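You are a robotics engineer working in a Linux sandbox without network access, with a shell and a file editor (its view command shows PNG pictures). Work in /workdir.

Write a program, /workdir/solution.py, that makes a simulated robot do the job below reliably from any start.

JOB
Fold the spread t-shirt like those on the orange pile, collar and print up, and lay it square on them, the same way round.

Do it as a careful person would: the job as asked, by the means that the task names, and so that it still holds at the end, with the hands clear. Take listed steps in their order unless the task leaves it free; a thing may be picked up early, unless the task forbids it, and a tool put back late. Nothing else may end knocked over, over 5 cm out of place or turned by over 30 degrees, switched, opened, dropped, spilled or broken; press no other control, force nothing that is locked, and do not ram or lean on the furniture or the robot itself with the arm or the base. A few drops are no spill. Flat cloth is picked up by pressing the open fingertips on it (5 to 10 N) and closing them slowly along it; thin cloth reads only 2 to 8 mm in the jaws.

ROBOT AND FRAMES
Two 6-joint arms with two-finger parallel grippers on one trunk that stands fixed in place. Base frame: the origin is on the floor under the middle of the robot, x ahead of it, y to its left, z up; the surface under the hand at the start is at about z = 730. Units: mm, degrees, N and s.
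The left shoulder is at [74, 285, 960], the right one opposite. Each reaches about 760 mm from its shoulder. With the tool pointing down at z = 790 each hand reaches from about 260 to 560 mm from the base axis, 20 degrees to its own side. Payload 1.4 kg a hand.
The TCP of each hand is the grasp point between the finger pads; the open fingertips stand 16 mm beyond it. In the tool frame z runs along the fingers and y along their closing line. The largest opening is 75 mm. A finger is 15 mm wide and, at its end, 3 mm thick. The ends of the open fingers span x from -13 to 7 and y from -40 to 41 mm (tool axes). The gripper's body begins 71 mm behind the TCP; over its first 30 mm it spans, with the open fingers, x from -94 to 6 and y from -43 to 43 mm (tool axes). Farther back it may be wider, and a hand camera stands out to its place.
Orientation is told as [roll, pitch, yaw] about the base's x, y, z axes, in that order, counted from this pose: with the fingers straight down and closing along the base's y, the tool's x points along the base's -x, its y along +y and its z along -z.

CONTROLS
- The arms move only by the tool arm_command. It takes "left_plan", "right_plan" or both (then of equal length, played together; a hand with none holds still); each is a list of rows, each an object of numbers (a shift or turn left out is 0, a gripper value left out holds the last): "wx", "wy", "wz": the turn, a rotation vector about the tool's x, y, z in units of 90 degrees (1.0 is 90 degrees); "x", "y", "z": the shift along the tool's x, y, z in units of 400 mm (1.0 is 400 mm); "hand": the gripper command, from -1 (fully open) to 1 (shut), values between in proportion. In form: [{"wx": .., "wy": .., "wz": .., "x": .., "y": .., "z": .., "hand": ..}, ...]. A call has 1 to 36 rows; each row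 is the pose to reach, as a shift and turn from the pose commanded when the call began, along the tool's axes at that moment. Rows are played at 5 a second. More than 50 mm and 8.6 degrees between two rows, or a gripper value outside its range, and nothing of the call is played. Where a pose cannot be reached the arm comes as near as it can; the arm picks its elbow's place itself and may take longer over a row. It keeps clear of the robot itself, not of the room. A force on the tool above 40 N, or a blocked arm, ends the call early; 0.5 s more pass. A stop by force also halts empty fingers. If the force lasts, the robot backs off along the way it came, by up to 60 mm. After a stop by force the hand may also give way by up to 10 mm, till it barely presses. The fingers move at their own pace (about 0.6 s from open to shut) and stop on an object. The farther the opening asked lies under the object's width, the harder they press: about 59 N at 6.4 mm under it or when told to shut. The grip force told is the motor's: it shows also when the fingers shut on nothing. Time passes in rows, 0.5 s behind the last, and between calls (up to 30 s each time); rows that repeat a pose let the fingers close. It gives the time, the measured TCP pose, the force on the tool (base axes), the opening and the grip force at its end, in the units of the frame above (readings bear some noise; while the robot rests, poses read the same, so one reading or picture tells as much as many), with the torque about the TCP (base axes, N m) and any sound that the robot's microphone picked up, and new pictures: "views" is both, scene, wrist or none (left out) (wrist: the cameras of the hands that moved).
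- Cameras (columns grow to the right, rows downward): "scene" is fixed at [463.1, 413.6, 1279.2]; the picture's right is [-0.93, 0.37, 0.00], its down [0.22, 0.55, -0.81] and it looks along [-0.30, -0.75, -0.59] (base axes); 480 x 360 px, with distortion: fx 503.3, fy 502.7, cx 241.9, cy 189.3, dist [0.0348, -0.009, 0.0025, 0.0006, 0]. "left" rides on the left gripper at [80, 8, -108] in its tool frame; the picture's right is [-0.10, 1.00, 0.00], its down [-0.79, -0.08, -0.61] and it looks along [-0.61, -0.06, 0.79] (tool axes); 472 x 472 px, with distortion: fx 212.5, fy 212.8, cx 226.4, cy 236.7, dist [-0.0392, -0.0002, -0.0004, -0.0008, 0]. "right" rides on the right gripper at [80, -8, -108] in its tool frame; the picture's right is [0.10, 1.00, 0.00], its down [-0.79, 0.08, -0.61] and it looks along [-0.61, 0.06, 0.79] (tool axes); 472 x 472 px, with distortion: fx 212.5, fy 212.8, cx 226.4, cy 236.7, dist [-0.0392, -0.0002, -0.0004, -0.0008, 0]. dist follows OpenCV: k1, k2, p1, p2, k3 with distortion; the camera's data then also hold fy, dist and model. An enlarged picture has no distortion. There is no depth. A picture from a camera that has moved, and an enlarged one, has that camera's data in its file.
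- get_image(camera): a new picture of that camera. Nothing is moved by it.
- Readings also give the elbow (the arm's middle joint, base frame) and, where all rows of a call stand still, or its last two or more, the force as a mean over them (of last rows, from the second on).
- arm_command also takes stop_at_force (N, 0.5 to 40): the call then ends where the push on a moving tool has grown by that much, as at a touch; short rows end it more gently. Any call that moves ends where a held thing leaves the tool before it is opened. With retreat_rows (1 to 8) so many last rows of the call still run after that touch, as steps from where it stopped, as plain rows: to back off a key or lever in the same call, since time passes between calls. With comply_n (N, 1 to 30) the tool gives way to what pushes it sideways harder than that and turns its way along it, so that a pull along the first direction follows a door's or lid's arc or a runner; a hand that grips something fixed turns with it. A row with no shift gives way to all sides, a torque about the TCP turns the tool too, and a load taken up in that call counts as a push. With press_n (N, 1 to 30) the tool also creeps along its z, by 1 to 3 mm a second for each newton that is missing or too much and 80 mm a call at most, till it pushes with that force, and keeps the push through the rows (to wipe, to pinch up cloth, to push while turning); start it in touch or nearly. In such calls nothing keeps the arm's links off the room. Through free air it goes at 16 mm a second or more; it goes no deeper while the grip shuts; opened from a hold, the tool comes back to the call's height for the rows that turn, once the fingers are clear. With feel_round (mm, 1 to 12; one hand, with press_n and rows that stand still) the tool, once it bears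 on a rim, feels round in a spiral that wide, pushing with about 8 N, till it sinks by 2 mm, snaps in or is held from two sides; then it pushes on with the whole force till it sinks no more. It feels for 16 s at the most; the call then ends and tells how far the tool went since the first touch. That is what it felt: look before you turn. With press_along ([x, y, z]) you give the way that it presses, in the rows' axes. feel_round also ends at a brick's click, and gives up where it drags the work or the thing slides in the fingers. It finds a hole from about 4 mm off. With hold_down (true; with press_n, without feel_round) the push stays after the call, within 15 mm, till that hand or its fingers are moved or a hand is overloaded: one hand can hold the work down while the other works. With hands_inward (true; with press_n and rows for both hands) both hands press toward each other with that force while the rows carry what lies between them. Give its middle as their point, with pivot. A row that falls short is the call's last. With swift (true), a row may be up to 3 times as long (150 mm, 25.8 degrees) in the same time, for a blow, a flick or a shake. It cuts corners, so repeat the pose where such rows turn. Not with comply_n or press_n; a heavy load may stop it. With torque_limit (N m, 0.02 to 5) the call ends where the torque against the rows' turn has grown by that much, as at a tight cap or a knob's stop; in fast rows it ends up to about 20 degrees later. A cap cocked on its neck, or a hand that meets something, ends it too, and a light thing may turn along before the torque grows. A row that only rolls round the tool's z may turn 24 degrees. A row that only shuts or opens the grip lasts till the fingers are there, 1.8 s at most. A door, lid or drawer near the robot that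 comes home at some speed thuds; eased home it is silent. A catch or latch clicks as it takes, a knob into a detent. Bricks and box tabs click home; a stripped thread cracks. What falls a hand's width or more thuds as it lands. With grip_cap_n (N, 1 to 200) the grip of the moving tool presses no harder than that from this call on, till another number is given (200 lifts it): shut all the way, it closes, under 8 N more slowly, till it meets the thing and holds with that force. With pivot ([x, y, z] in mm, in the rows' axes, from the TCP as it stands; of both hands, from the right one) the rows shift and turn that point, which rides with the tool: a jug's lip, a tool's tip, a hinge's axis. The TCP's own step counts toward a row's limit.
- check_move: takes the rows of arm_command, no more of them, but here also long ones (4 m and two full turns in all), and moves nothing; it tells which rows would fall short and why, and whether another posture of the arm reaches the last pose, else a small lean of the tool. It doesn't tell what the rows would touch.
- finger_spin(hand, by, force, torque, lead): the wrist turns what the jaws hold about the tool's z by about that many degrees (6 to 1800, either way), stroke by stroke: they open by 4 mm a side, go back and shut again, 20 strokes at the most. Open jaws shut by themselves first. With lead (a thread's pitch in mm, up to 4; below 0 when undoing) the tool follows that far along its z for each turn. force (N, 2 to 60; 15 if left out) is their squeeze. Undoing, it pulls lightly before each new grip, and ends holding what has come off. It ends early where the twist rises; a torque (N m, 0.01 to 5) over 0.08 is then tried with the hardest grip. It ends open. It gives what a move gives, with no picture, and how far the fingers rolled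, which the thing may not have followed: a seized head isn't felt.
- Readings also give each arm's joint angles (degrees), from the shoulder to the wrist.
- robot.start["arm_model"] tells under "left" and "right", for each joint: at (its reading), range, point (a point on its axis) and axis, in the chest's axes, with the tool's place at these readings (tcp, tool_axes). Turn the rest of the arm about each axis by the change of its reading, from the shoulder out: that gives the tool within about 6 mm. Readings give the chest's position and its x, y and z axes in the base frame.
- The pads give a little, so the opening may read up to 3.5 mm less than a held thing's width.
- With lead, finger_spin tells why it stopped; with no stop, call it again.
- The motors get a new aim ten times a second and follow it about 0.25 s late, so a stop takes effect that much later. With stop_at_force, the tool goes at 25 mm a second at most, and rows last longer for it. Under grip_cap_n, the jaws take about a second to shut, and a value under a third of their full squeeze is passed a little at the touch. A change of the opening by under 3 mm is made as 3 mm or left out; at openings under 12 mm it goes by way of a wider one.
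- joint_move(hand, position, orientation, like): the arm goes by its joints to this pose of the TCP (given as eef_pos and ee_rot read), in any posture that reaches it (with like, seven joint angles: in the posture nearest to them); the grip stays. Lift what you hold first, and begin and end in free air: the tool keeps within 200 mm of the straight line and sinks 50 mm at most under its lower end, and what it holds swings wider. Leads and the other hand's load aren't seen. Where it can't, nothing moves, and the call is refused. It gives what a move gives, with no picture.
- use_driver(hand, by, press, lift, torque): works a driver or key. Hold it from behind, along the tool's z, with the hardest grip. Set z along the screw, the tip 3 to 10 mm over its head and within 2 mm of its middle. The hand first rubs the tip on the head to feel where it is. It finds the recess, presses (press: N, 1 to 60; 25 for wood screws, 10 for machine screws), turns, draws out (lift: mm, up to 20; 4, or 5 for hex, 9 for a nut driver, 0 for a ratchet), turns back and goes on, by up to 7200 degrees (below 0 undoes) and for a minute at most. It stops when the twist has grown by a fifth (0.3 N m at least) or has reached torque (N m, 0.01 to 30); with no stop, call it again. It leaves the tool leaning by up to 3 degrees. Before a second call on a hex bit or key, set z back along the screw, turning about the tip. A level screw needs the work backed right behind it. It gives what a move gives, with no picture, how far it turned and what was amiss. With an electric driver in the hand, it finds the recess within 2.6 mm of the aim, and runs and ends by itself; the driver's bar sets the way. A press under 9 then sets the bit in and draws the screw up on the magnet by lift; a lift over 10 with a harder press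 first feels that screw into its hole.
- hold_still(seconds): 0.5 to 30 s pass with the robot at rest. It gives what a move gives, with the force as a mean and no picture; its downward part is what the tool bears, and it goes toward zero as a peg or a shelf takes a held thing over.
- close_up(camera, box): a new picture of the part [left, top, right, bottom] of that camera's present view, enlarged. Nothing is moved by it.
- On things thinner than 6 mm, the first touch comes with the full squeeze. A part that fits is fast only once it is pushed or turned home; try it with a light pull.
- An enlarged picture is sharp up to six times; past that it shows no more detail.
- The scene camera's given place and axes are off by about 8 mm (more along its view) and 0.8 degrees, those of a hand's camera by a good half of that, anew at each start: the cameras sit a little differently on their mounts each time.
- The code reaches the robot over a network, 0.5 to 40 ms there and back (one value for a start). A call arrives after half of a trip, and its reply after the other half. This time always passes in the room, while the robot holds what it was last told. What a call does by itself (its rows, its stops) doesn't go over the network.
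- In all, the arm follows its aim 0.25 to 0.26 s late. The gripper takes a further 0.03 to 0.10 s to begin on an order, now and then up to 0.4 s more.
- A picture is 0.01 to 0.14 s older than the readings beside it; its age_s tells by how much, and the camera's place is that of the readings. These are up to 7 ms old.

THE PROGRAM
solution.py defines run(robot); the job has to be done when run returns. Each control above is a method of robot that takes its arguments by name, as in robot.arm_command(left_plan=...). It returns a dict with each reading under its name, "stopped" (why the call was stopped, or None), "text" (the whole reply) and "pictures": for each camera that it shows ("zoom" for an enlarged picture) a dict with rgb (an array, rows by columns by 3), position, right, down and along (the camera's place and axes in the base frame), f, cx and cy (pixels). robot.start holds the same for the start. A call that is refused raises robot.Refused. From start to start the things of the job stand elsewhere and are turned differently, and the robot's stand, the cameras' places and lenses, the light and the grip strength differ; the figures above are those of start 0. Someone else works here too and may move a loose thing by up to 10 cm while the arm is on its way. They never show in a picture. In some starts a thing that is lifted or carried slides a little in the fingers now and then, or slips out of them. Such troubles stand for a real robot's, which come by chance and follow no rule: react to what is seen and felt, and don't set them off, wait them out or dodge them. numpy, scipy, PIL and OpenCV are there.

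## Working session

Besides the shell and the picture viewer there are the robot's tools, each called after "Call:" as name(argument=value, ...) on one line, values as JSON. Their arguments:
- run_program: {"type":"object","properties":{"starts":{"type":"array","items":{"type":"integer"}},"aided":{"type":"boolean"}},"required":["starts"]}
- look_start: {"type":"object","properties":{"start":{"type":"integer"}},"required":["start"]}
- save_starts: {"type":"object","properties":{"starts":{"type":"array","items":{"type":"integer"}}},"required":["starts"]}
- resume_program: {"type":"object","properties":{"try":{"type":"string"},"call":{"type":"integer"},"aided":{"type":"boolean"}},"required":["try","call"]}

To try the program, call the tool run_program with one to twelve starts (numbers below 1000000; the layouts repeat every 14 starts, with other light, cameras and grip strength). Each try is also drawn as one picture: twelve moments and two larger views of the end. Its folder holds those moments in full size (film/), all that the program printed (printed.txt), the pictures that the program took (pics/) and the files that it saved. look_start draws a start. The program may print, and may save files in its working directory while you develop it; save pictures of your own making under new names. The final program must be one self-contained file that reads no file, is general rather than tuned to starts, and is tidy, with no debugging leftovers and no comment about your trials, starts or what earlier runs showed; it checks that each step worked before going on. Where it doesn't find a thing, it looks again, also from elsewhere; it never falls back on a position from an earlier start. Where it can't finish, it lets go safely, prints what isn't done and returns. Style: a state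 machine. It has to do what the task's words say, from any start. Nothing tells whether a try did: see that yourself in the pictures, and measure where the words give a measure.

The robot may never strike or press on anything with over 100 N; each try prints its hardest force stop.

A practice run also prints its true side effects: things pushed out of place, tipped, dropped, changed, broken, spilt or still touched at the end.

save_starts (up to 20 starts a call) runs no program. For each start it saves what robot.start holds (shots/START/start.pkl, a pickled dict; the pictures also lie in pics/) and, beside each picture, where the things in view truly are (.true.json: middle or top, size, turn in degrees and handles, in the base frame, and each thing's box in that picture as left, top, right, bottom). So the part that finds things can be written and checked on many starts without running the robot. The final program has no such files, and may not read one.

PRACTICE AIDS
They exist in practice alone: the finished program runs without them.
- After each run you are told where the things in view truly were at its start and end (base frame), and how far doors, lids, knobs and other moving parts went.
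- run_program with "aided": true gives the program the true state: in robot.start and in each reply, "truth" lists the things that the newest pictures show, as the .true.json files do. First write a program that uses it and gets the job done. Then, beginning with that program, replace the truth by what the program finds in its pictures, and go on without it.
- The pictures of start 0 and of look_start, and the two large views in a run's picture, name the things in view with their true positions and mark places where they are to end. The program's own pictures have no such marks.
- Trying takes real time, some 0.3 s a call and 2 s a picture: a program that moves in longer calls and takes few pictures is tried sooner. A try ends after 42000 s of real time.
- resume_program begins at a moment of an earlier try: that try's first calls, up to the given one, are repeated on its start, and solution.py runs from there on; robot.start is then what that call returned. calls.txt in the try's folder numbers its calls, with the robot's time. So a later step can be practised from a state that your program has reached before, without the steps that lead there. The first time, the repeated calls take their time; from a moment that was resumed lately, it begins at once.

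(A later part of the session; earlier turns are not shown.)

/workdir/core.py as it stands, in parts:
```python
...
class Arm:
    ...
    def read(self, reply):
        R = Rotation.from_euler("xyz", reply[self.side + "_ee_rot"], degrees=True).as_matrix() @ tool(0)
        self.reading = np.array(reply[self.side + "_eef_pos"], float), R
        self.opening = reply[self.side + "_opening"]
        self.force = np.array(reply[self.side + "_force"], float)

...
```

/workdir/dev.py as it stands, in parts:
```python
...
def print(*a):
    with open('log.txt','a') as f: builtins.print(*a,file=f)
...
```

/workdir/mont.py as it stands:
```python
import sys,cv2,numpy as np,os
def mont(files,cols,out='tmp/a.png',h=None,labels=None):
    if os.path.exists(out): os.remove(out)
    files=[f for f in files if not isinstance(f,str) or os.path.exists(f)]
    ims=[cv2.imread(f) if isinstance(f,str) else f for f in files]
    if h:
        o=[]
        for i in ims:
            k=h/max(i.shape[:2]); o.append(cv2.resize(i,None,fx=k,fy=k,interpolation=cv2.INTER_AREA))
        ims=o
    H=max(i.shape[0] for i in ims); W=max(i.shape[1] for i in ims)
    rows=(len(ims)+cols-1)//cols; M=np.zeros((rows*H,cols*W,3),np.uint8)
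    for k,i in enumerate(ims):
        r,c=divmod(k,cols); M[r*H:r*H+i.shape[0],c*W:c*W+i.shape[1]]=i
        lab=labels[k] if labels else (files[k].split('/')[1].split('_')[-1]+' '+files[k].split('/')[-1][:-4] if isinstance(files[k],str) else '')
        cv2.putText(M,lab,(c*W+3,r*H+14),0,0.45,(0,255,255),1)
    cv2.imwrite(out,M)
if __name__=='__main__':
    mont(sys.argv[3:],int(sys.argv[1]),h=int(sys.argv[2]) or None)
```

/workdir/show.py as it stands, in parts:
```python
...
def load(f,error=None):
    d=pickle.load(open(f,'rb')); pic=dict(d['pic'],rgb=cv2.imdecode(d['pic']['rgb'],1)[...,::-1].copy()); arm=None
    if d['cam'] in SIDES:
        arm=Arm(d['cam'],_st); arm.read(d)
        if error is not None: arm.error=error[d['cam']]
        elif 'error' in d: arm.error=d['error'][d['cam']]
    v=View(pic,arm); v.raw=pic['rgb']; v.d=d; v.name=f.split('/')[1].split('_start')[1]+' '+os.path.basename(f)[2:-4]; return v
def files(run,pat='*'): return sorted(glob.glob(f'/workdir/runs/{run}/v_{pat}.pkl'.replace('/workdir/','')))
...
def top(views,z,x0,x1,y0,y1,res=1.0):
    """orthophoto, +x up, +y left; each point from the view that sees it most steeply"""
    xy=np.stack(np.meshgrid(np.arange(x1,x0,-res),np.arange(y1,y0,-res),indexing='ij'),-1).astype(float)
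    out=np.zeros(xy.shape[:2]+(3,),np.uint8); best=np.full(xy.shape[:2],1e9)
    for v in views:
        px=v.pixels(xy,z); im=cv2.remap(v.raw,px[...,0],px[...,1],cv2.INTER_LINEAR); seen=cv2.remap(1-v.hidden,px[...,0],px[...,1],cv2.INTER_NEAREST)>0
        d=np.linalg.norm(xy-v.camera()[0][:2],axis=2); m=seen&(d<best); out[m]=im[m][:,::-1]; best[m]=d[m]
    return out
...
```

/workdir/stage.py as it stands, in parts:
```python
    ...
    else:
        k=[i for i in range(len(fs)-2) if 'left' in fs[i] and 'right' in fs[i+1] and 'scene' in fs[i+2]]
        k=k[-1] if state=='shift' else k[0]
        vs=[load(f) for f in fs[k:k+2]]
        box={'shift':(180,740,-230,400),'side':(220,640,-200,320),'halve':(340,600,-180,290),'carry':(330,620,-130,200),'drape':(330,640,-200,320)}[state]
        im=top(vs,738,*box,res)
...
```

Call:
run_program(starts=[0,1,2,3,4,5,6,7,8,9,10,11], aided=true)

```text
start 0: the program ran to its end; ended at 158 s after 133 calls; force stops 0; side effects: none; picture: runs/012_start0/film.png
truly, at the start (base frame, mm): orange t-shirt middle [420.0, -46.0, 732.0], its own corners (two of the hem, then the upper outer ends) [[610.0, -215.0, 732.0], [639.0, 84.0, 733.0], [342.0, 193.0, 733.0], [297.0, -265.0, 733.0]], the middle of its top edge [241.0, -28.0, 732.0], 100% lying open; folded orange t-shirt middle [312.0, -521.0, 781.0], turned -90.0 degrees; folded orange t-shirt middle [318.0, -523.0, 760.0], turned -89.0 degrees; folded orange t-shirt middle [312.0, -518.0, 740.0], turned -91.0 degrees
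truly, at the end (base frame, mm): orange t-shirt middle [293.0, -523.0, 804.0], its own corners (two of the hem, then the upper outer ends) [[398.0, -486.0, 801.0], [406.0, -555.0, 799.0], [309.0, -484.0, 817.0], [254.0, -496.0, 801.0]], the middle of its top edge [372.0, -529.0, 796.0], 28% lying open; folded orange t-shirt middle [312.0, -521.0, 781.0], turned -90.0 degrees; folded orange t-shirt middle [318.0, -523.0, 760.0], turned -89.0 degrees; folded orange t-shirt middle [312.0, -518.0, 740.0], turned -91.0 degrees
end None t=158 real=2243

start 1: the program ran to its end; ended at 157 s after 132 calls; force stops 0; side effects: none; picture: runs/012_start1/film.png
truly, at the start (base frame, mm): orange t-shirt middle [494.0, 42.0, 732.0], its own corners (two of the hem, then the upper outer ends) [[702.0, -105.0, 732.0], [697.0, 196.0, 732.0], [389.0, 270.0, 733.0], [397.0, -190.0, 733.0]], the middle of its top edge [314.0, 39.0, 732.0], 100% lying open; folded orange t-shirt middle [412.0, -371.0, 781.0], turned -90.0 degrees; folded orange t-shirt middle [418.0, -373.0, 760.0], turned -89.0 degrees; folded orange t-shirt middle [412.0, -368.0, 740.0], turned -91.0 degrees
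truly, at the end (base frame, mm): orange t-shirt middle [386.0, -357.0, 805.0], its own corners (two of the hem, then the upper outer ends) [[495.0, -331.0, 805.0], [493.0, -354.0, 803.0], [404.0, -325.0, 816.0], [370.0, -358.0, 796.0]], the middle of its top edge [461.0, -358.0, 801.0], 29% lying open; folded orange t-shirt middle [412.0, -371.0, 781.0], turned -90.0 degrees; folded orange t-shirt middle [418.0, -373.0, 760.0], turned -89.0 degrees; folded orange t-shirt middle [412.0, -368.0, 740.0], turned -91.0 degrees
end None t=157 real=2250

start 2: the program ran to its end; ended at 152 s after 132 calls; force stops 0; side effects: tee is still touched; picture: runs/012_start2/film.png
truly, at the start (base frame, mm): orange t-shirt middle [397.0, 90.0, 732.0], its own corners (two of the hem, then the upper outer ends) [[622.0, -29.0, 732.0], [578.0, 269.0, 732.0], [264.0, 303.0, 733.0], [331.0, -152.0, 733.0]], the middle of its top edge [219.0, 64.0, 732.0], 100% lying open; folded orange t-shirt middle [312.0, -321.0, 781.0], turned -90.0 degrees; folded orange t-shirt middle [318.0, -323.0, 760.0], turned -89.0 degrees; folded orange t-shirt middle [312.0, -318.0, 740.0], turned -91.0 degrees
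truly, at the end (base frame, mm): orange t-shirt middle [309.0, -316.0, 803.0], its own corners (two of the hem, then the upper outer ends) [[380.0, -258.0, 803.0], [396.0, -306.0, 798.0], [339.0, -269.0, 809.0], [324.0, -362.0, 802.0]], the middle of its top edge [400.0, -333.0, 804.0], 27% lying open; folded orange t-shirt middle [312.0, -321.0, 781.0], turned -90.0 degrees; folded orange t-shirt middle [318.0, -323.0, 760.0], turned -89.0 degrees; folded orange t-shirt middle [312.0, -318.0, 740.0], turned -91.0 degrees
end None t=152 real=2288

start 3: the program ran to its end; ended at 155 s after 136 calls; force stops 0; side effects: none; picture: runs/012_start3/film.png
truly, at the start (base frame, mm): orange t-shirt middle [526.0, 87.0, 732.0], its own corners (two of the hem, then the upper outer ends) [[709.0, -90.0, 732.0], [750.0, 209.0, 732.0], [458.0, 329.0, 733.0], [395.0, -127.0, 733.0]], the middle of its top edge [348.0, 112.0, 732.0], 100% lying open; folded orange t-shirt middle [412.0, -321.0, 781.0], turned -90.0 degrees; folded orange t-shirt middle [418.0, -323.0, 760.0], turned -89.0 degrees; folded orange t-shirt middle [412.0, -318.0, 740.0], turned -91.0 degrees
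truly, at the end (base frame, mm): orange t-shirt middle [406.0, -311.0, 805.0], its own corners (two of the hem, then the upper outer ends) [[490.0, -216.0, 804.0], [514.0, -290.0, 798.0], [430.0, -280.0, 801.0], [377.0, -333.0, 795.0]], the middle of its top edge [487.0, -310.0, 821.0], 28% lying open; folded orange t-shirt middle [412.0, -321.0, 781.0], turned -90.0 degrees; folded orange t-shirt middle [418.0, -323.0, 760.0], turned -89.0 degrees; folded orange t-shirt middle [412.0, -318.0, 740.0], turned -91.0 degrees
end None t=155 real=2225

start 4: the program ran to its end; ended at 162 s after 135 calls; force stops 0; side effects: none; picture: runs/012_start4/film.png
truly, at the start (base frame, mm): orange t-shirt middle [416.0, -57.0, 732.0], its own corners (two of the hem, then the upper outer ends) [[636.0, -185.0, 732.0], [604.0, 115.0, 733.0], [291.0, 162.0, 733.0], [340.0, -296.0, 733.0]], the middle of its top edge [237.0, -76.0, 732.0], 100% lying open; folded orange t-shirt middle [312.0, -471.0, 781.0], turned -90.0 degrees; folded orange t-shirt middle [318.0, -473.0, 760.0], turned -89.0 degrees; folded orange t-shirt middle [312.0, -468.0, 740.0], turned -91.0 degrees
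truly, at the end (base frame, mm): orange t-shirt middle [297.0, -459.0, 803.0], its own corners (two of the hem, then the upper outer ends) [[386.0, -415.0, 804.0], [398.0, -467.0, 807.0], [314.0, -414.0, 809.0], [320.0, -498.0, 800.0]], the middle of its top edge [385.0, -467.0, 806.0], 28% lying open; folded orange t-shirt middle [310.0, -471.0, 781.0], turned -90.0 degrees
end None t=162 real=2309

start 5: the program ran to its end; ended at 154 s after 136 calls; force stops 0; side effects: none; picture: runs/012_start5/film.png
truly, at the start (base frame, mm): orange t-shirt middle [509.0, 101.0, 732.0], its own corners (two of the hem, then the upper outer ends) [[728.0, -29.0, 732.0], [699.0, 271.0, 732.0], [386.0, 321.0, 733.0], [431.0, -138.0, 733.0]], the middle of its top edge [330.0, 84.0, 732.0], 100% lying open; folded orange t-shirt middle [412.0, -371.0, 781.0], turned -90.0 degrees; folded orange t-shirt middle [418.0, -373.0, 760.0], turned -89.0 degrees; folded orange t-shirt middle [412.0, -368.0, 740.0], turned -91.0 degrees
truly, at the end (base frame, mm): orange t-shirt middle [393.0, -368.0, 806.0], its own corners (two of the hem, then the upper outer ends) [[494.0, -354.0, 807.0], [483.0, -386.0, 797.0], [407.0, -348.0, 815.0], [395.0, -356.0, 803.0]], the middle of its top edge [473.0, -370.0, 806.0], 27% lying open; folded orange t-shirt middle [412.0, -371.0, 781.0], turned -90.0 degrees; folded orange t-shirt middle [418.0, -373.0, 760.0], turned -89.0 degrees; folded orange t-shirt middle [412.0, -368.0, 740.0], turned -91.0 degrees
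end None t=154 real=2241

start 6: the program ran to its end; ended at 145 s after 134 calls; force stops 1, the hardest at 40 N; side effects: tee is still touched; picture: runs/012_start6/film.png
truly, at the start (base frame, mm): orange t-shirt middle [501.0, 123.0, 732.0], its own corners (two of the hem, then the upper outer ends) [[678.0, -60.0, 732.0], [729.0, 237.0, 732.0], [440.0, 366.0, 733.0], [363.0, -87.0, 733.0]], the middle of its top edge [324.0, 153.0, 732.0], 100% lying open; folded orange t-shirt middle [412.0, -321.0, 781.0], turned -90.0 degrees; folded orange t-shirt middle [418.0, -323.0, 760.0], turned -89.0 degrees; folded orange t-shirt middle [412.0, -318.0, 740.0], turned -91.0 degrees
truly, at the end (base frame, mm): orange t-shirt middle [485.0, 34.0, 741.0], its own corners (two of the hem, then the upper outer ends) [[443.0, 92.0, 738.0], [495.0, 96.0, 737.0], [445.0, 79.0, 744.0], [529.0, 58.0, 739.0]], the middle of its top edge [492.0, 130.0, 732.0], 29% lying open; folded orange t-shirt middle [412.0, -318.0, 740.0], turned -91.0 degrees; folded orange t-shirt middle [418.0, -323.0, 760.0], turned -89.0 degrees; folded orange t-shirt middle [412.0, -321.0, 781.0], turned -90.0 degrees
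carry Trouble('stopped in row 2 (right hand): the force on the tool passed its limit at 40 N (the readings are from after the stop); the commanded pose is n
end carry t=145 real=1882

start 7: the program ran to its end; ended at 142 s after 120 calls; force stops 1, the hardest at 40 N; side effects: tee is still touched; picture: runs/012_start7/film.png
truly, at the start (base frame, mm): orange t-shirt middle [429.0, 78.0, 732.0], its own corners (two of the hem, then the upper outer ends) [[627.0, -81.0, 732.0], [641.0, 219.0, 732.0], [338.0, 312.0, 733.0], [318.0, -148.0, 733.0]], the middle of its top edge [249.0, 86.0, 732.0], 100% lying open; folded orange t-shirt middle [312.0, -371.0, 781.0], turned -90.0 degrees; folded orange t-shirt middle [318.0, -373.0, 760.0], turned -89.0 degrees; folded orange t-shirt middle [312.0, -368.0, 740.0], turned -91.0 degrees
truly, at the end (base frame, mm): orange t-shirt middle [480.0, 56.0, 744.0], its own corners (two of the hem, then the upper outer ends) [[420.0, 102.0, 738.0], [478.0, 136.0, 739.0], [426.0, 77.0, 744.0], [486.0, 65.0, 743.0]], the middle of its top edge [484.0, 114.0, 768.0], 25% lying open; folded orange t-shirt middle [312.0, -368.0, 740.0], turned -91.0 degrees; folded orange t-shirt middle [318.0, -373.0, 760.0], turned -89.0 degrees; folded orange t-shirt middle [312.0, -371.0, 781.0], turned -90.0 degrees
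carry Trouble('stopped in row 2 (right hand): the force on the tool passed its limit at 40 N (the readings are from after the stop); the commanded pose is n
end carry t=142 real=2074

start 8: the program ran to its end; ended at 159 s after 135 calls; force stops 0; side effects: none; picture: runs/012_start8/film.png
truly, at the start (base frame, mm): orange t-shirt middle [467.0, -4.0, 732.0], its own corners (two of the hem, then the upper outer ends) [[635.0, -195.0, 732.0], [700.0, 99.0, 732.0], [418.0, 242.0, 733.0], [319.0, -207.0, 733.0]], the middle of its top edge [291.0, 35.0, 732.0], 100% lying open; folded orange t-shirt middle [362.0, -421.0, 781.0], turned -90.0 degrees; folded orange t-shirt middle [368.0, -423.0, 760.0], turned -89.0 degrees; folded orange t-shirt middle [362.0, -418.0, 740.0], turned -91.0 degrees
truly, at the end (base frame, mm): orange t-shirt middle [352.0, -424.0, 804.0], its own corners (two of the hem, then the upper outer ends) [[426.0, -394.0, 812.0], [447.0, -444.0, 799.0], [380.0, -369.0, 811.0], [370.0, -445.0, 798.0]], the middle of its top edge [443.0, -437.0, 798.0], 26% lying open; folded orange t-shirt middle [346.0, -421.0, 781.0], turned -90.0 degrees; folded orange t-shirt middle [368.0, -423.0, 760.0], turned -89.0 degrees; folded orange t-shirt middle [362.0, -418.0, 740.0], turned -91.0 degrees
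end None t=158 real=2252

start 9: the program ran to its end; ended at 152 s after 134 calls; force stops 0; side effects: none; picture: runs/012_start9/film.png
truly, at the start (base frame, mm): orange t-shirt middle [432.0, -45.0, 732.0], its own corners (two of the hem, then the upper outer ends) [[616.0, -221.0, 732.0], [655.0, 78.0, 733.0], [362.0, 197.0, 733.0], [302.0, -260.0, 733.0]], the middle of its top edge [254.0, -21.0, 732.0], 100% lying open; folded orange t-shirt middle [312.0, -471.0, 781.0], turned -90.0 degrees; folded orange t-shirt middle [318.0, -473.0, 760.0], turned -89.0 degrees; folded orange t-shirt middle [312.0, -468.0, 740.0], turned -91.0 degrees
truly, at the end (base frame, mm): orange t-shirt middle [298.0, -466.0, 803.0], its own corners (two of the hem, then the upper outer ends) [[386.0, -434.0, 801.0], [396.0, -478.0, 798.0], [319.0, -423.0, 814.0], [274.0, -448.0, 798.0]], the middle of its top edge [384.0, -450.0, 803.0], 27% lying open; folded orange t-shirt middle [312.0, -471.0, 781.0], turned -90.0 degrees
end None t=152 real=2156

start 10: the program ran to its end; ended at 150 s after 134 calls; force stops 0; side effects: none; picture: runs/012_start10/film.png
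truly, at the start (base frame, mm): orange t-shirt middle [481.0, -89.0, 732.0], its own corners (two of the hem, then the upper outer ends) [[695.0, -227.0, 732.0], [677.0, 73.0, 732.0], [366.0, 134.0, 733.0], [394.0, -325.0, 733.0]], the middle of its top edge [301.0, -100.0, 732.0], 100% lying open; folded orange t-shirt middle [362.0, -521.0, 781.0], turned -90.0 degrees; folded orange t-shirt middle [368.0, -523.0, 760.0], turned -89.0 degrees; folded orange t-shirt middle [362.0, -518.0, 740.0], turned -91.0 degrees
truly, at the end (base frame, mm): orange t-shirt middle [344.0, -520.0, 804.0], its own corners (two of the hem, then the upper outer ends) [[430.0, -486.0, 801.0], [433.0, -518.0, 815.0], [383.0, -493.0, 810.0], [325.0, -533.0, 803.0]], the middle of its top edge [434.0, -528.0, 818.0], 27% lying open; folded orange t-shirt middle [362.0, -521.0, 781.0], turned -90.0 degrees
end None t=149 real=2129

start 11: the program ran to its end; ended at 164 s after 144 calls; force stops 0; side effects: none; picture: runs/012_start11/film.png
truly, at the start (base frame, mm): orange t-shirt middle [479.0, 93.0, 732.0], its own corners (two of the hem, then the upper outer ends) [[618.0, -120.0, 732.0], [723.0, 162.0, 732.0], [464.0, 344.0, 733.0], [303.0, -88.0, 733.0]], the middle of its top edge [310.0, 156.0, 732.0], 100% lying open; folded orange t-shirt middle [362.0, -371.0, 781.0], turned -90.0 degrees; folded orange t-shirt middle [369.0, -373.0, 760.0], turned -89.0 degrees; folded orange t-shirt middle [363.0, -368.0, 740.0], turned -91.0 degrees
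truly, at the end (base frame, mm): orange t-shirt middle [356.0, -375.0, 804.0], its own corners (two of the hem, then the upper outer ends) [[442.0, -359.0, 805.0], [434.0, -400.0, 799.0], [407.0, -347.0, 803.0], [337.0, -359.0, 805.0]], the middle of its top edge [456.0, -370.0, 802.0], 28% lying open; folded orange t-shirt middle [349.0, -371.0, 781.0], turned -90.0 degrees; folded orange t-shirt middle [369.0, -373.0, 760.0], turned -89.0 degrees; folded orange t-shirt middle [363.0, -368.0, 740.0], turned -91.0 degrees
end None t=164 real=2219
```

```bash
cd /workdir
sed -i "s/'carry':(330,620,-130,200)/'carry':(340,620,-110,190)/" stage.py && python - <<'EOF'
s=open('/workdir/stage.py').read()
s=s.replace("    else:\n        k=[i for","    elif state=='carry':\n        im=top([load(fs[2])],742,350,620,-100,190,res)\n    else:\n        k=[i for")
open('/workdir/stage.py','w').write(s)
EOF
python stage.py 012 carry 1.0; cp tmp/a.png tmp/b.png; python stage.py 012 inspect 1.0
```

```text
(no output)
```

View /workdir/tmp/b.png

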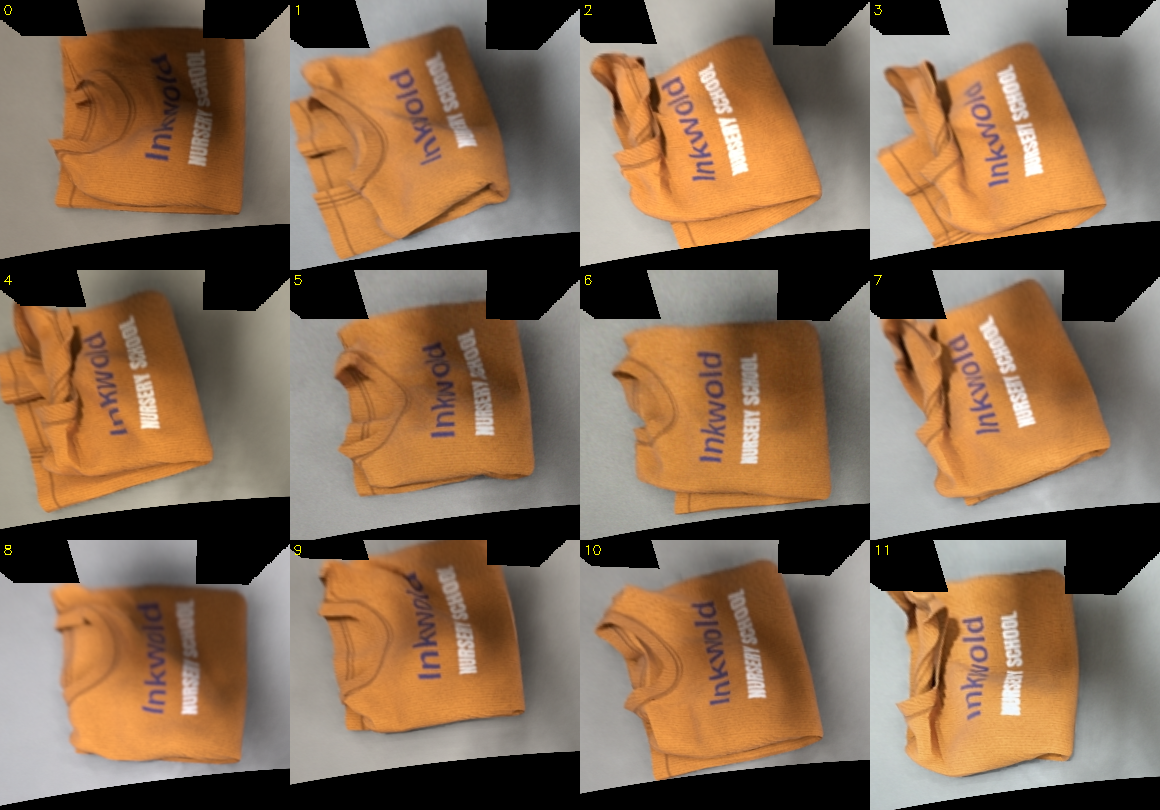

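View /workdir/tmp/a.png

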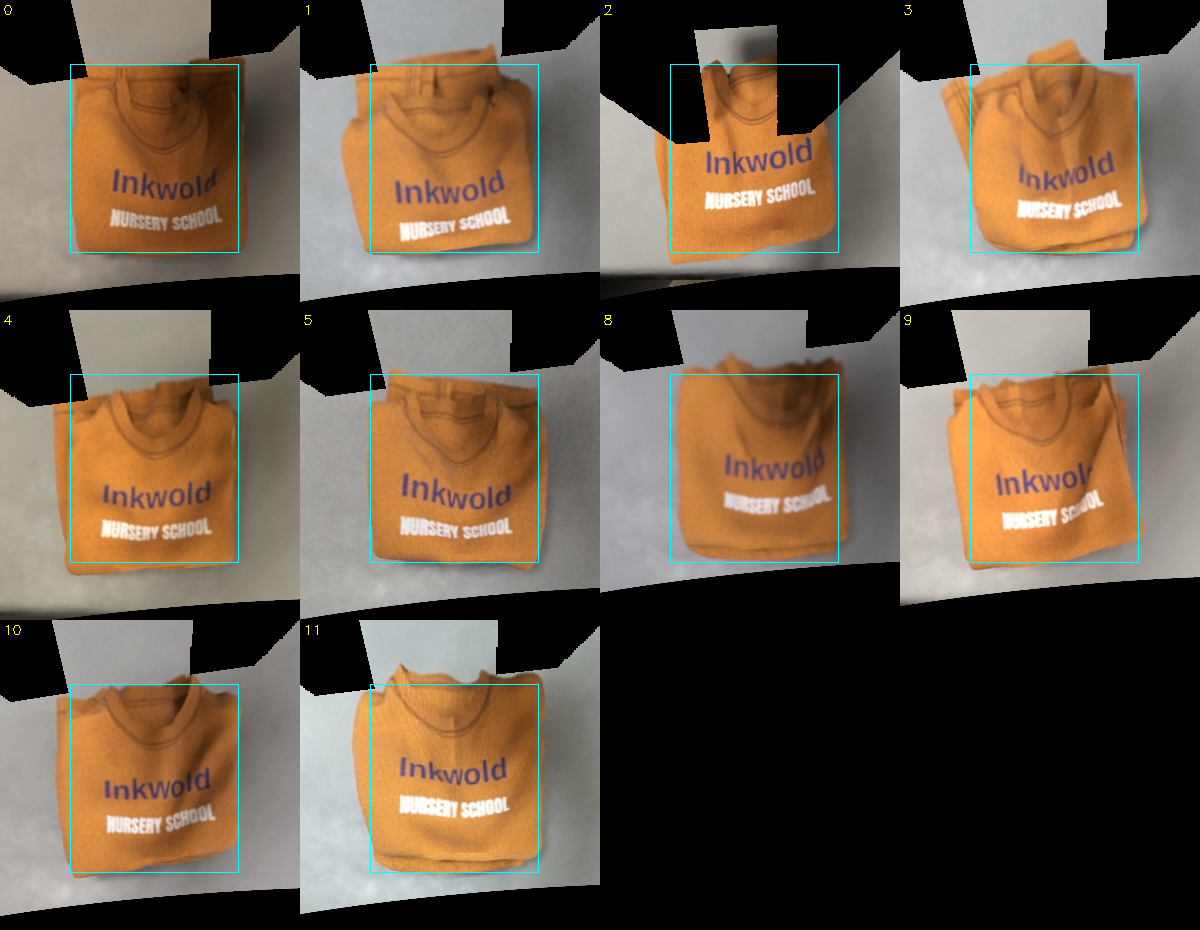

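```bash
cd /workdir && sed -n '/== halve/,/== carry/p' runs/012_start2/log.txt | tail -12 | cut -c1-200; echo; sed -n '/> bite/,$p' runs/012_start2/log.txt | cut -c1-150; for s in 6 7; do grep -B4 'STOP' runs/012_start$s/log.txt | cut -c1-420 | head -6; done
```

```text
  #87 t101.4 r1424 l tip[452,-97,744] err[6,-17,5] told[-27,36,-45] F[0,-2,10] op 3.6/54 | r tip[550,-93,739] err[5,-4,3] told[-27,-4,-41] F[2,-1,12] op 4.1/17 
  #90 t104.6 r1524 l tip[457,-212,847] err[2,-1,3] told[-4,1,-12] F[-6,7,0] op 3.2/54 | r tip[558,-207,837] err[-2,-2,-6] told[5,1,19] F[-1,0,-2] op 3.9/16 
      T mid [ 485 -111  767] top 858 neck [ 520 -239  825] hem [426  62 481  75] slv [ 440 -194  541 -155]
  #94 t108.0 r1643 l tip[444,89,756] err[3,-1,3] told[-2,6,-4] F[2,-2,0] op 3.2/54 | r tip[540,94,756] err[-6,-1,3] told[8,5,-9] F[-8,-5,1] op 3.9/16 
      T mid [485  39 742] top 778 neck [504  59 760] hem [419  93 471 117] slv [434  67 526  57]
  #98 t109.0 r1686 l tip[443,90,754] err[2,0,1] told[-2,4,-2] F[2,-1,0] op 36.2/0 | r tip[546,97,758] err[0,3,5] told[2,1,-11] F[-8,-4,2] op 35.9/0 
      T mid [487  39 743] top 784 neck [509  58 766] hem [419  94 474 119] slv [437  67 526  56]
  #99 t111.0 r1743 l tip[444,109,866] err[4,-1,2] told[-1,-1,8] F[0,1,-1] op 36.2/0 | r tip[552,115,861] err[6,0,-2] told[-6,-3,11] F[2,2,-1] op 35.9/0 
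      T mid [482  49 743] top 780 neck [499 106 771] hem [407  93 458 125] slv [427  70 521  68]
  #100 t113.0 r1771 l tip[446,258,924] err[2,-1,-2] told[-2,6,-2] F[-6,0,-1] op 36.2/0 
  #101 t114.7 r1775 l tip[317,429,976] err[2,-1,2] told[-7,-1,0] F[2,2,2] op 36.2/0 
== carry after call 101

  > bite 26.54 -4.79
  #121 t140.9 r2087 r tip[420,-317,880] err[0,0,0] told[-6,-3,-1] F[4,0,-2] op 5.1/5 
      T mid [ 430 -317  814] top 905 neck [ 494 -335  737] hem [ 451 -259  466 -309] slv [ 449 -268  417 -353]
  #124 t144.3 r2195 r tip[245,-319,808] err[6,0,0] told[-7,0,-1] F[-1,0,-1] op 5.1/6 
      T mid [ 312 -316  805] top 839 neck [ 409 -321  809] hem [ 382 -258  398 -306] slv [ 339 -268  324 -363]
  #126 t145.3 r2220 r tip[237,-318,806] err[-2,0,-2] told[1,-1,1] F[-3,-1,0] op 40.1/0 
      T mid [ 309 -316  804] top 829 neck [ 407 -321  810] hem [ 379 -257  396 -306] slv [ 336 -267  322 -363]
  #127 t146.6 r2237 r tip[214,-318,830] err[21,1,-87] told[-24,1,89] F[3,1,0] op 40.1/0 
== inspect after call 127
  #128 t150.0 r2258 r tip[347,-320,849] err[42,1,-147] told[-40,-3,148] F[-5,0,0] op 75.0/0 
  #130 t152.3 r2284 r tip[327,-327,807] err[6,21,-120] told[-4,-21,114] F[3,2,15] op 74.9/0 
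      T mid [ 309 -316  803] top 825 neck [ 400 -333  805] hem [ 380 -258  396 -306] slv [ 339 -269  323 -362]
  > laid [ 0.9 23.5  9.2  4.7  8.1 16.1] 0.99
  #129 t141.0 r1859 r tip[478,-40,783] err[1,1,3] told[-4,-2,-14] F[0,0,1] op 75.0/0 
  #130 t141.7 r1860 r tip[478,-40,769] err[1,0,2] told[-4,-2,-13] F[0,0,1] op 75.0/0 
  #131 t142.8 r1863 r tip[475,-42,752] err[-2,-1,-3] told[-6,-5,-17] F[1,-1,3] op 75.0/0 
  #133 t144.0 r1867 r tip[475,-32,751] err[-3,9,-3] told[-9,20,-16] F[-5,-8,8] op 75.0/0 
  #134 t144.8 r1881 r tip[472,-19,749] err[-5,22,-6] told[-3,-22,-26] F[0,2,1] op 61.4/0 STOP stopped in row 2 (right hand): the force on the tool passed its limit at 40 N (the readings are from after the stop); the commanded pose is now the measured one
  #115 t138.6 r2052 r tip[522,-6,786] err[2,0,4] told[-7,1,-16] F[0,-1,2] op 74.9/0 
  #116 t139.3 r2054 r tip[521,-6,771] err[1,0,2] told[-7,1,-14] F[0,0,1] op 74.9/0 
  #117 t140.4 r2057 r tip[518,-7,756] err[-2,-1,-1] told[-9,-2,-21] F[0,0,6] op 74.9/0 
  #119 t141.6 r2060 r tip[518,-4,756] err[-2,3,-1] told[-21,27,-21] F[5,-8,9] op 74.9/0 
  #120 t142.5 r2074 r tip[508,18,752] err[-12,24,-5] told[-1,-21,-28] F[-1,1,0] op 61.6/0 STOP stopped in row 2 (right hand): the force on the tool passed its limit at 40 N (the readings are from after the stop); the commanded pose is now the measured one
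```

```bash
cd /workdir && python - <<'EOF'
from show import *
vs=[]
for s in (2,7,8,0):
    f=files(f'012_start{s}','*_halve_*')
    vs+=[load(x) for x in f[-6:-4]+f[-3:]]
mont([v.raw[...,::-1] for v in vs],5,h=270,labels=[v.name for v in vs])
EOF
```

```text
(no output)
```

View /workdir/tmp/a.png

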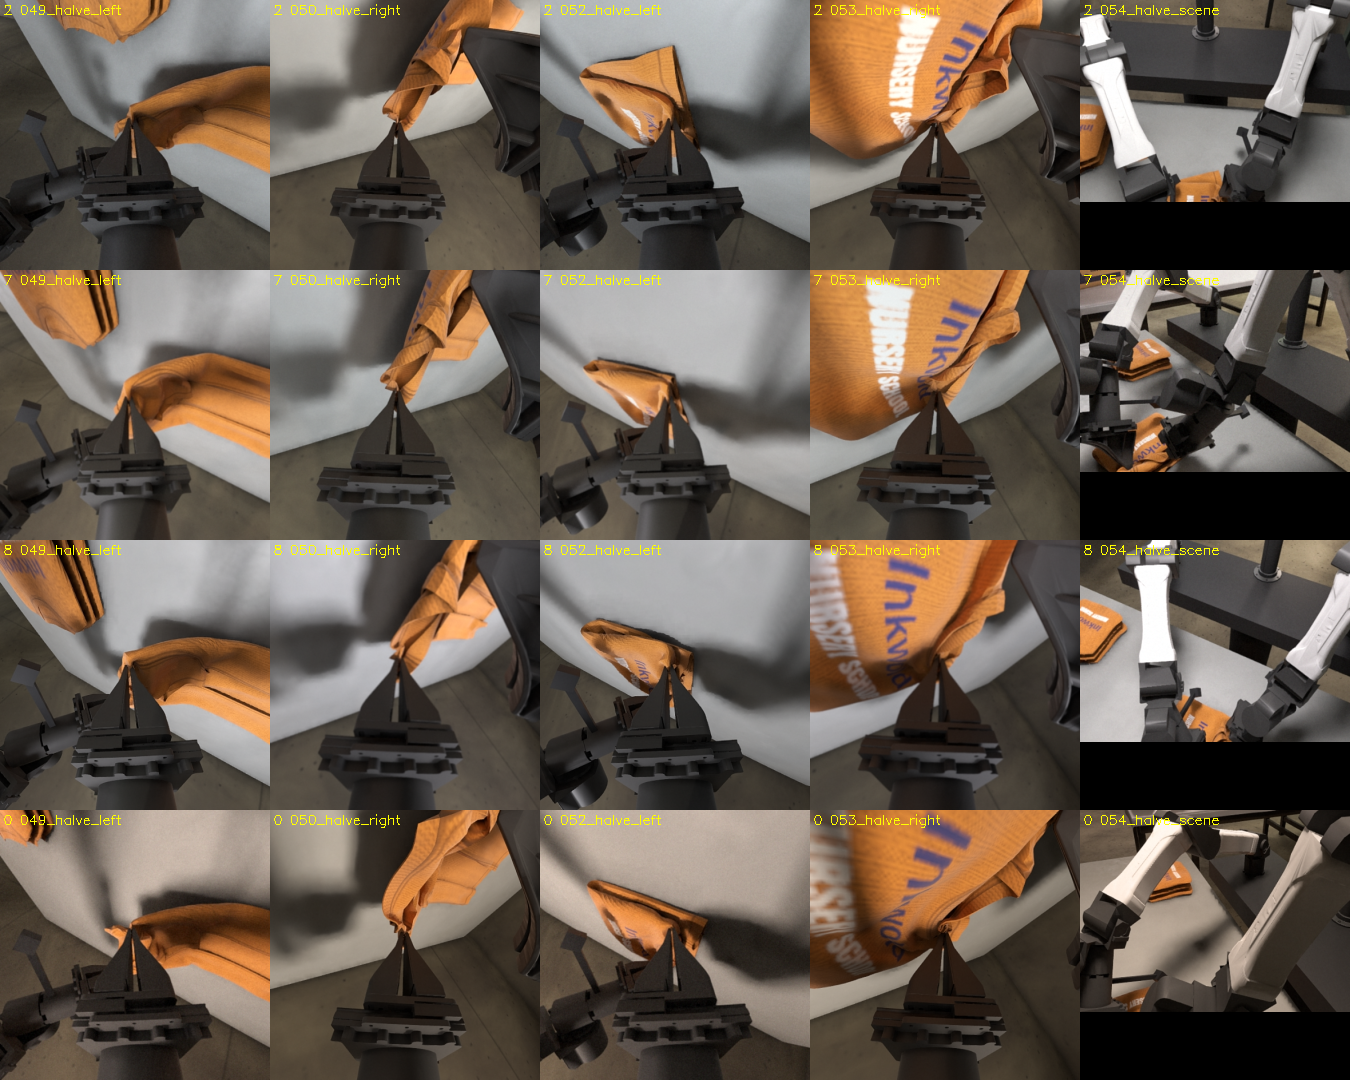

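```bash
cd /workdir && for s in 2 7 3 8 0; do echo "== $s"; sed -n '/== halve/,/== carry/p' runs/012_start$s/log.txt | sed -n '3,15p' | grep -v ' T ' | sed -E 's/ t[0-9.]+ r[0-9]+//; s/told\[[^]]*\] //g' | cut -c1-150 | sed -n '1p;3,4p;8,11p'; done
```

```text
== 2
  > located [ 502.5 -148.5   93.7   73.5   89.    81.    82.7] 0.97 0.98
  > tracked left [-0.6  9.  -0.1] 0.95
  > tracked right [-4.2 12.8 -0.4] 1.0
  #83 l tip[437,-102,744] err[1,-1,5] F[-1,1,9] op 47.6/0 | r tip[560,-106,739] err[-1,0,3] F[1,-1,9] op 48.0/0 
  > pressed 0.39
  > pressed 0.63
  #86 l tip[452,-97,744] err[6,-17,5] F[-1,-1,10] op 3.6/54 | r tip[550,-93,739] err[5,-4,3] F[3,-1,13] op 4.1/17 
== 7
  > located [ 493.  -150.    90.9   76.3   83.3   97.1   87.7] 0.97 0.98
  > tracked left [-8.6  1.9  0.7] 1.0
  > tracked right [-4.   7.4  0.3] 1.0
  #84 l tip[404,-115,744] err[2,-3,6] F[-2,2,11] op 47.5/0 | r tip[553,-117,732] err[-3,-1,-3] F[-1,0,6] op 47.5/0 
  #85 l tip[405,-115,745] err[3,-3,6] F[-2,2,8] op 47.5/0 | r tip[553,-117,732] err[-3,-1,-3] F[-4,-2,10] op 47.5/0 
  > pressed 0.94
  > pressed 0.85
== 3
  > located [ 510.  -143.2   94.7   82.8   79.9   83.    89.2] 0.98 0.99
  > tracked left [-2.9  8.  -1.1] 1.0
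  > tracked right [-5.   6.7 -0.7] 1.0
  #86 l tip[435,-109,742] err[2,-2,4] F[-1,1,9] op 48.0/0 | r tip[571,-104,733] err[-3,-1,-3] F[-3,-1,8] op 48.0/0 
  > pressed 0.83
  > pressed 0.82
  #89 l tip[449,-105,742] err[5,-19,3] F[0,-3,11] op 2.7/54 | r tip[564,-94,733] err[7,-8,-3] F[4,0,11] op 3.1/17 
== 8
  > located [ 490.2 -139.3   89.8   74.3   75.7   92.6   88.4] 0.98 0.97
  > tracked left [-4.7  3.7  0.7] 0.94
  > tracked right [-3.3  4.1  0.4] 1.0
  #85 l tip[408,-111,738] err[1,-2,0] F[-1,0,10] op 48.1/0 | r tip[546,-115,729] err[-4,-2,-6] F[0,0,6] op 48.1/0 
  #86 l tip[408,-111,738] err[1,-2,0] F[-2,0,9] op 48.1/0 | r tip[546,-115,729] err[-4,-2,-7] F[2,0,9] op 47.9/0 
  > pressed 0.96
  > pressed 0.89
== 0
  > located [ 494.1 -142.3   91.1   85.2   80.3   83.4   87.4] 0.84 0.85
  > tracked left [-5.1  3.6 -2.2] 1.0
  > tracked right [-1.6  6.9  0.1] 1.0
  #84 l tip[415,-109,741] err[-1,-1,2] F[-2,1,10] op 48.1/0 | r tip[558,-102,731] err[-4,-1,-4] F[-4,-1,8] op 48.1/0 
  > pressed 1.0
  > pressed 1.0
  #87 l tip[432,-103,740] err[5,-15,2] F[0,-2,10] op 1.7/21 | r tip[551,-92,732] err[5,-9,-4] F[3,-1,9] op 3.6/37 
```

```bash
cd /workdir && python - <<'EOF'
from show import *
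vs=[]
for s in (2,7,3,8):
    f=files(f'012_start{s}','*_halve_*')
    vs+=[load(x) for x in f[3:9]]
mont([v.raw[40:330,60:400,::-1] for v in vs],6,h=210,labels=[v.name for v in vs])
EOF
```

```text
(no output)
```

View /workdir/tmp/a.png

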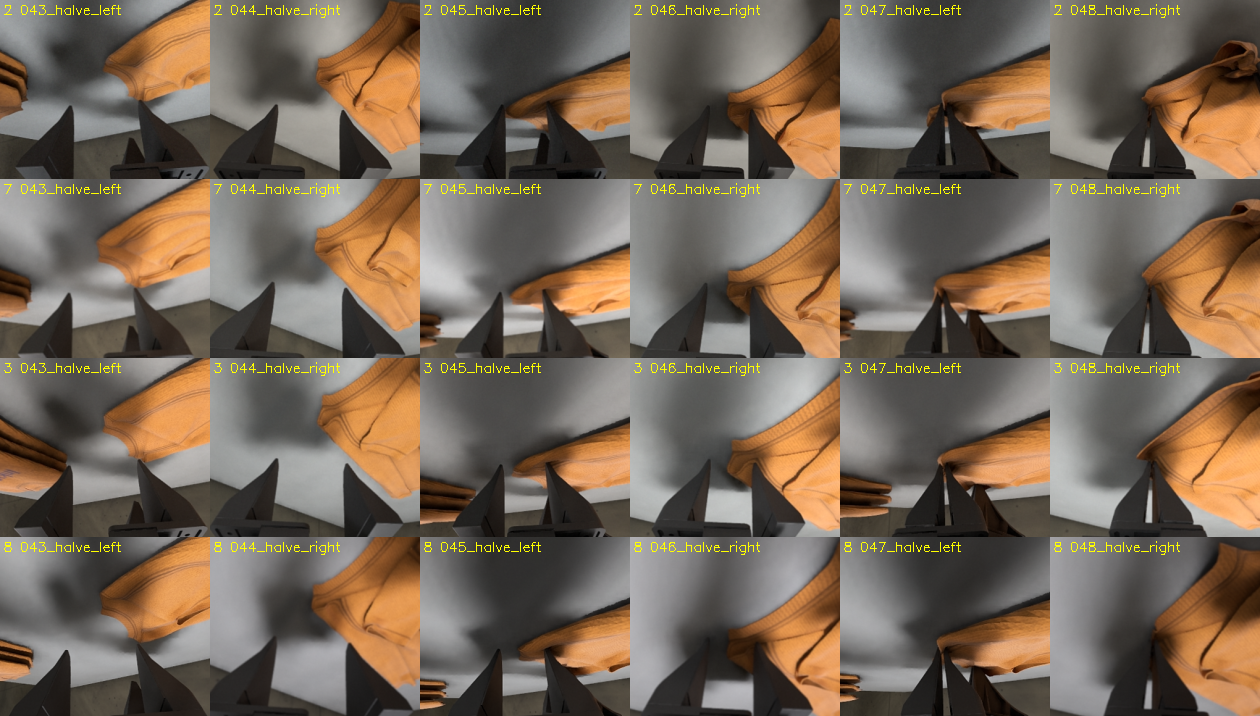

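```bash
cd /workdir && cat > t9.py <<'EOF'
import sys,re,numpy as np
run=sys.argv[1]
for s in map(int,sys.argv[2:] or range(12)):
    try: L=open(f'runs/{run}_start{s}/log.txt').read()
    except: continue
    if '== halve' not in L: continue
    pre=L[:L.index('== halve')]; T0=[l for l in pre.split('\n') if ' T mid' in l][-1]
    seg=L[L.index('== halve'):]; seg=seg[:seg.index('== carry')] if '== carry' in seg else seg
    out=[]; tips=''
    for l in [T0]+seg.split('\n'):
        if ' tip[' in l and '|' in l: tips=[np.array(eval(x)) for x in re.findall(r'tip(\[[^]]*\])',l)]
        if ' T mid' in l:
            n=np.array(re.findall(r'-?\d+',l),float); hem=n[7:11].reshape(2,2); d=hem[1]-hem[0]
            out.append('hem(%d,%d)%+3.0f'%(*hem.mean(0),np.degrees(np.arctan2(d[1],d[0])))+(' L%d,%d R%d,%d'%(*tips[0][:2],*tips[1][:2]) if len(tips) and len(out) in (1,2) else ''))
    print(s,' | '.join(out))
EOF
python t9.py 012; python t9.py 011 0 1 4 5 6 7
```

```text
0 hem(472,255) +4 | hem(467,240) +6 L432,-103 R551,-92 | hem(485,95) +4 L436,-211 R552,-208 | hem(482,123) +4 | hem(492,121) +1 | hem(490,123) +2
1 hem(463,243) +3 | hem(459,231) +5 L426,-106 R548,-99 | hem(458,73) +6 L430,-236 R549,-235 | hem(447,143)+12 | hem(447,144)+12 | hem(431,162)+21
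2 hem(478,244) +7 | hem(478,244) +7 L437,-102 R560,-106 | hem(471,232) +9 L452,-97 R550,-93 | hem(453,68)+13 | hem(445,105)+25 | hem(446,106)+24 | hem(432,109)+32
3 hem(468,255) +4 | hem(461,237) +7 L449,-105 R564,-94 | hem(429,74)+14 L461,-210 R571,-206 | hem(410,122)+26 | hem(409,123)+27 | hem(399,137)+34
4 hem(488,265) +1 | hem(483,250) +2 L430,-90 R546,-91 | hem(483,85) +4 L425,-232 R544,-237 | hem(476,150)+16 | hem(477,152)+17 | hem(463,171)+24
5 hem(470,256) -3 | hem(467,242) -2 L411,-96 R544,-96 | hem(477,97) -4 L410,-206 R541,-210 | hem(469,126) +3 | hem(470,129) +5 | hem(467,130) +5
6 hem(499,248) +0 | hem(495,236) +1 L427,-88 R540,-99 | hem(472,71) +1 L420,-204 R534,-211 | hem(473,91) +3 | hem(474,92) +2 | hem(469,93) +6
7 hem(466,239) +4 | hem(459,224) +6 L418,-111 R547,-109 | hem(458,68) +8 L421,-208 R544,-212 | hem(458,68) +8 | hem(454,105)+21 | hem(454,106)+21 | hem(449,118)+30
8 hem(471,256) +7 | hem(468,244) +8 L422,-105 R537,-102 | hem(480,74) +7 L426,-236 R533,-241 | hem(475,117)+17 | hem(480,113)+11 | hem(480,114)+10
9 hem(497,243) +7 | hem(494,228) +8 L442,-98 R576,-92 | hem(517,72) +5 L448,-212 R578,-210 | hem(516,111) +2 | hem(527,108) -1 | hem(519,130)+11
10 hem(488,244)-18 | hem(484,234)-16 L433,-100 R569,-95 | hem(465,65)-11 L431,-235 R570,-236 | hem(457,119)+15 | hem(457,125)+14 | hem(458,129) +9
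11 hem(483,251)-13 | hem(481,237)-11 L417,-95 R539,-91 | hem(488,71)-13 L410,-203 R534,-213 | hem(490,112) -8 | hem(490,112)-13 | hem(491,142)-12
0 hem(451,265) +1 | hem(451,265) +1 L390,-94 R541,-95 | hem(451,265) +1 L392,-97 R536,-98 | hem(443,253) +4 | hem(455,92) +3 | hem(458,94) +4 | hem(459,95) +3 | hem(468,91) -2 | hem(473,91) -3
1 hem(448,245) +1 | hem(451,229) +2 L424,-107 R544,-103 | hem(472,91) -1 L425,-170 R543,-173 | hem(471,98) -1 | hem(473,99) -4 | hem(473,99) -3
4 hem(449,266) -3 | hem(443,252) -1 L415,-92 R527,-94 | hem(450,101) -1 L415,-197 R524,-199 | hem(450,101) -1 | hem(450,101) -1 | hem(432,109) +1 | hem(432,110) +2 | hem(441,110) -0 | hem(441,110) -0
5 hem(472,262) +0 | hem(473,251) +1 L416,-94 R546,-92 | hem(465,101) +2 L419,-196 R543,-201 | hem(463,108) +5 | hem(466,110) +6 | hem(466,111) +5
6 hem(467,252) +2 | hem(464,240) +4 L418,-107 R543,-93 | hem(483,86) +2 L423,-173 R546,-167 | hem(481,95)+10 | hem(482,99) +9 | hem(481,99) +8
7 hem(470,244) -9 | hem(470,244) -9 L397,-119 R545,-111 | hem(464,227) -7 L412,-117 R540,-103 | hem(469,90) -7 | hem(473,96) -8 | hem(478,94)-16 | hem(479,94)-15
```

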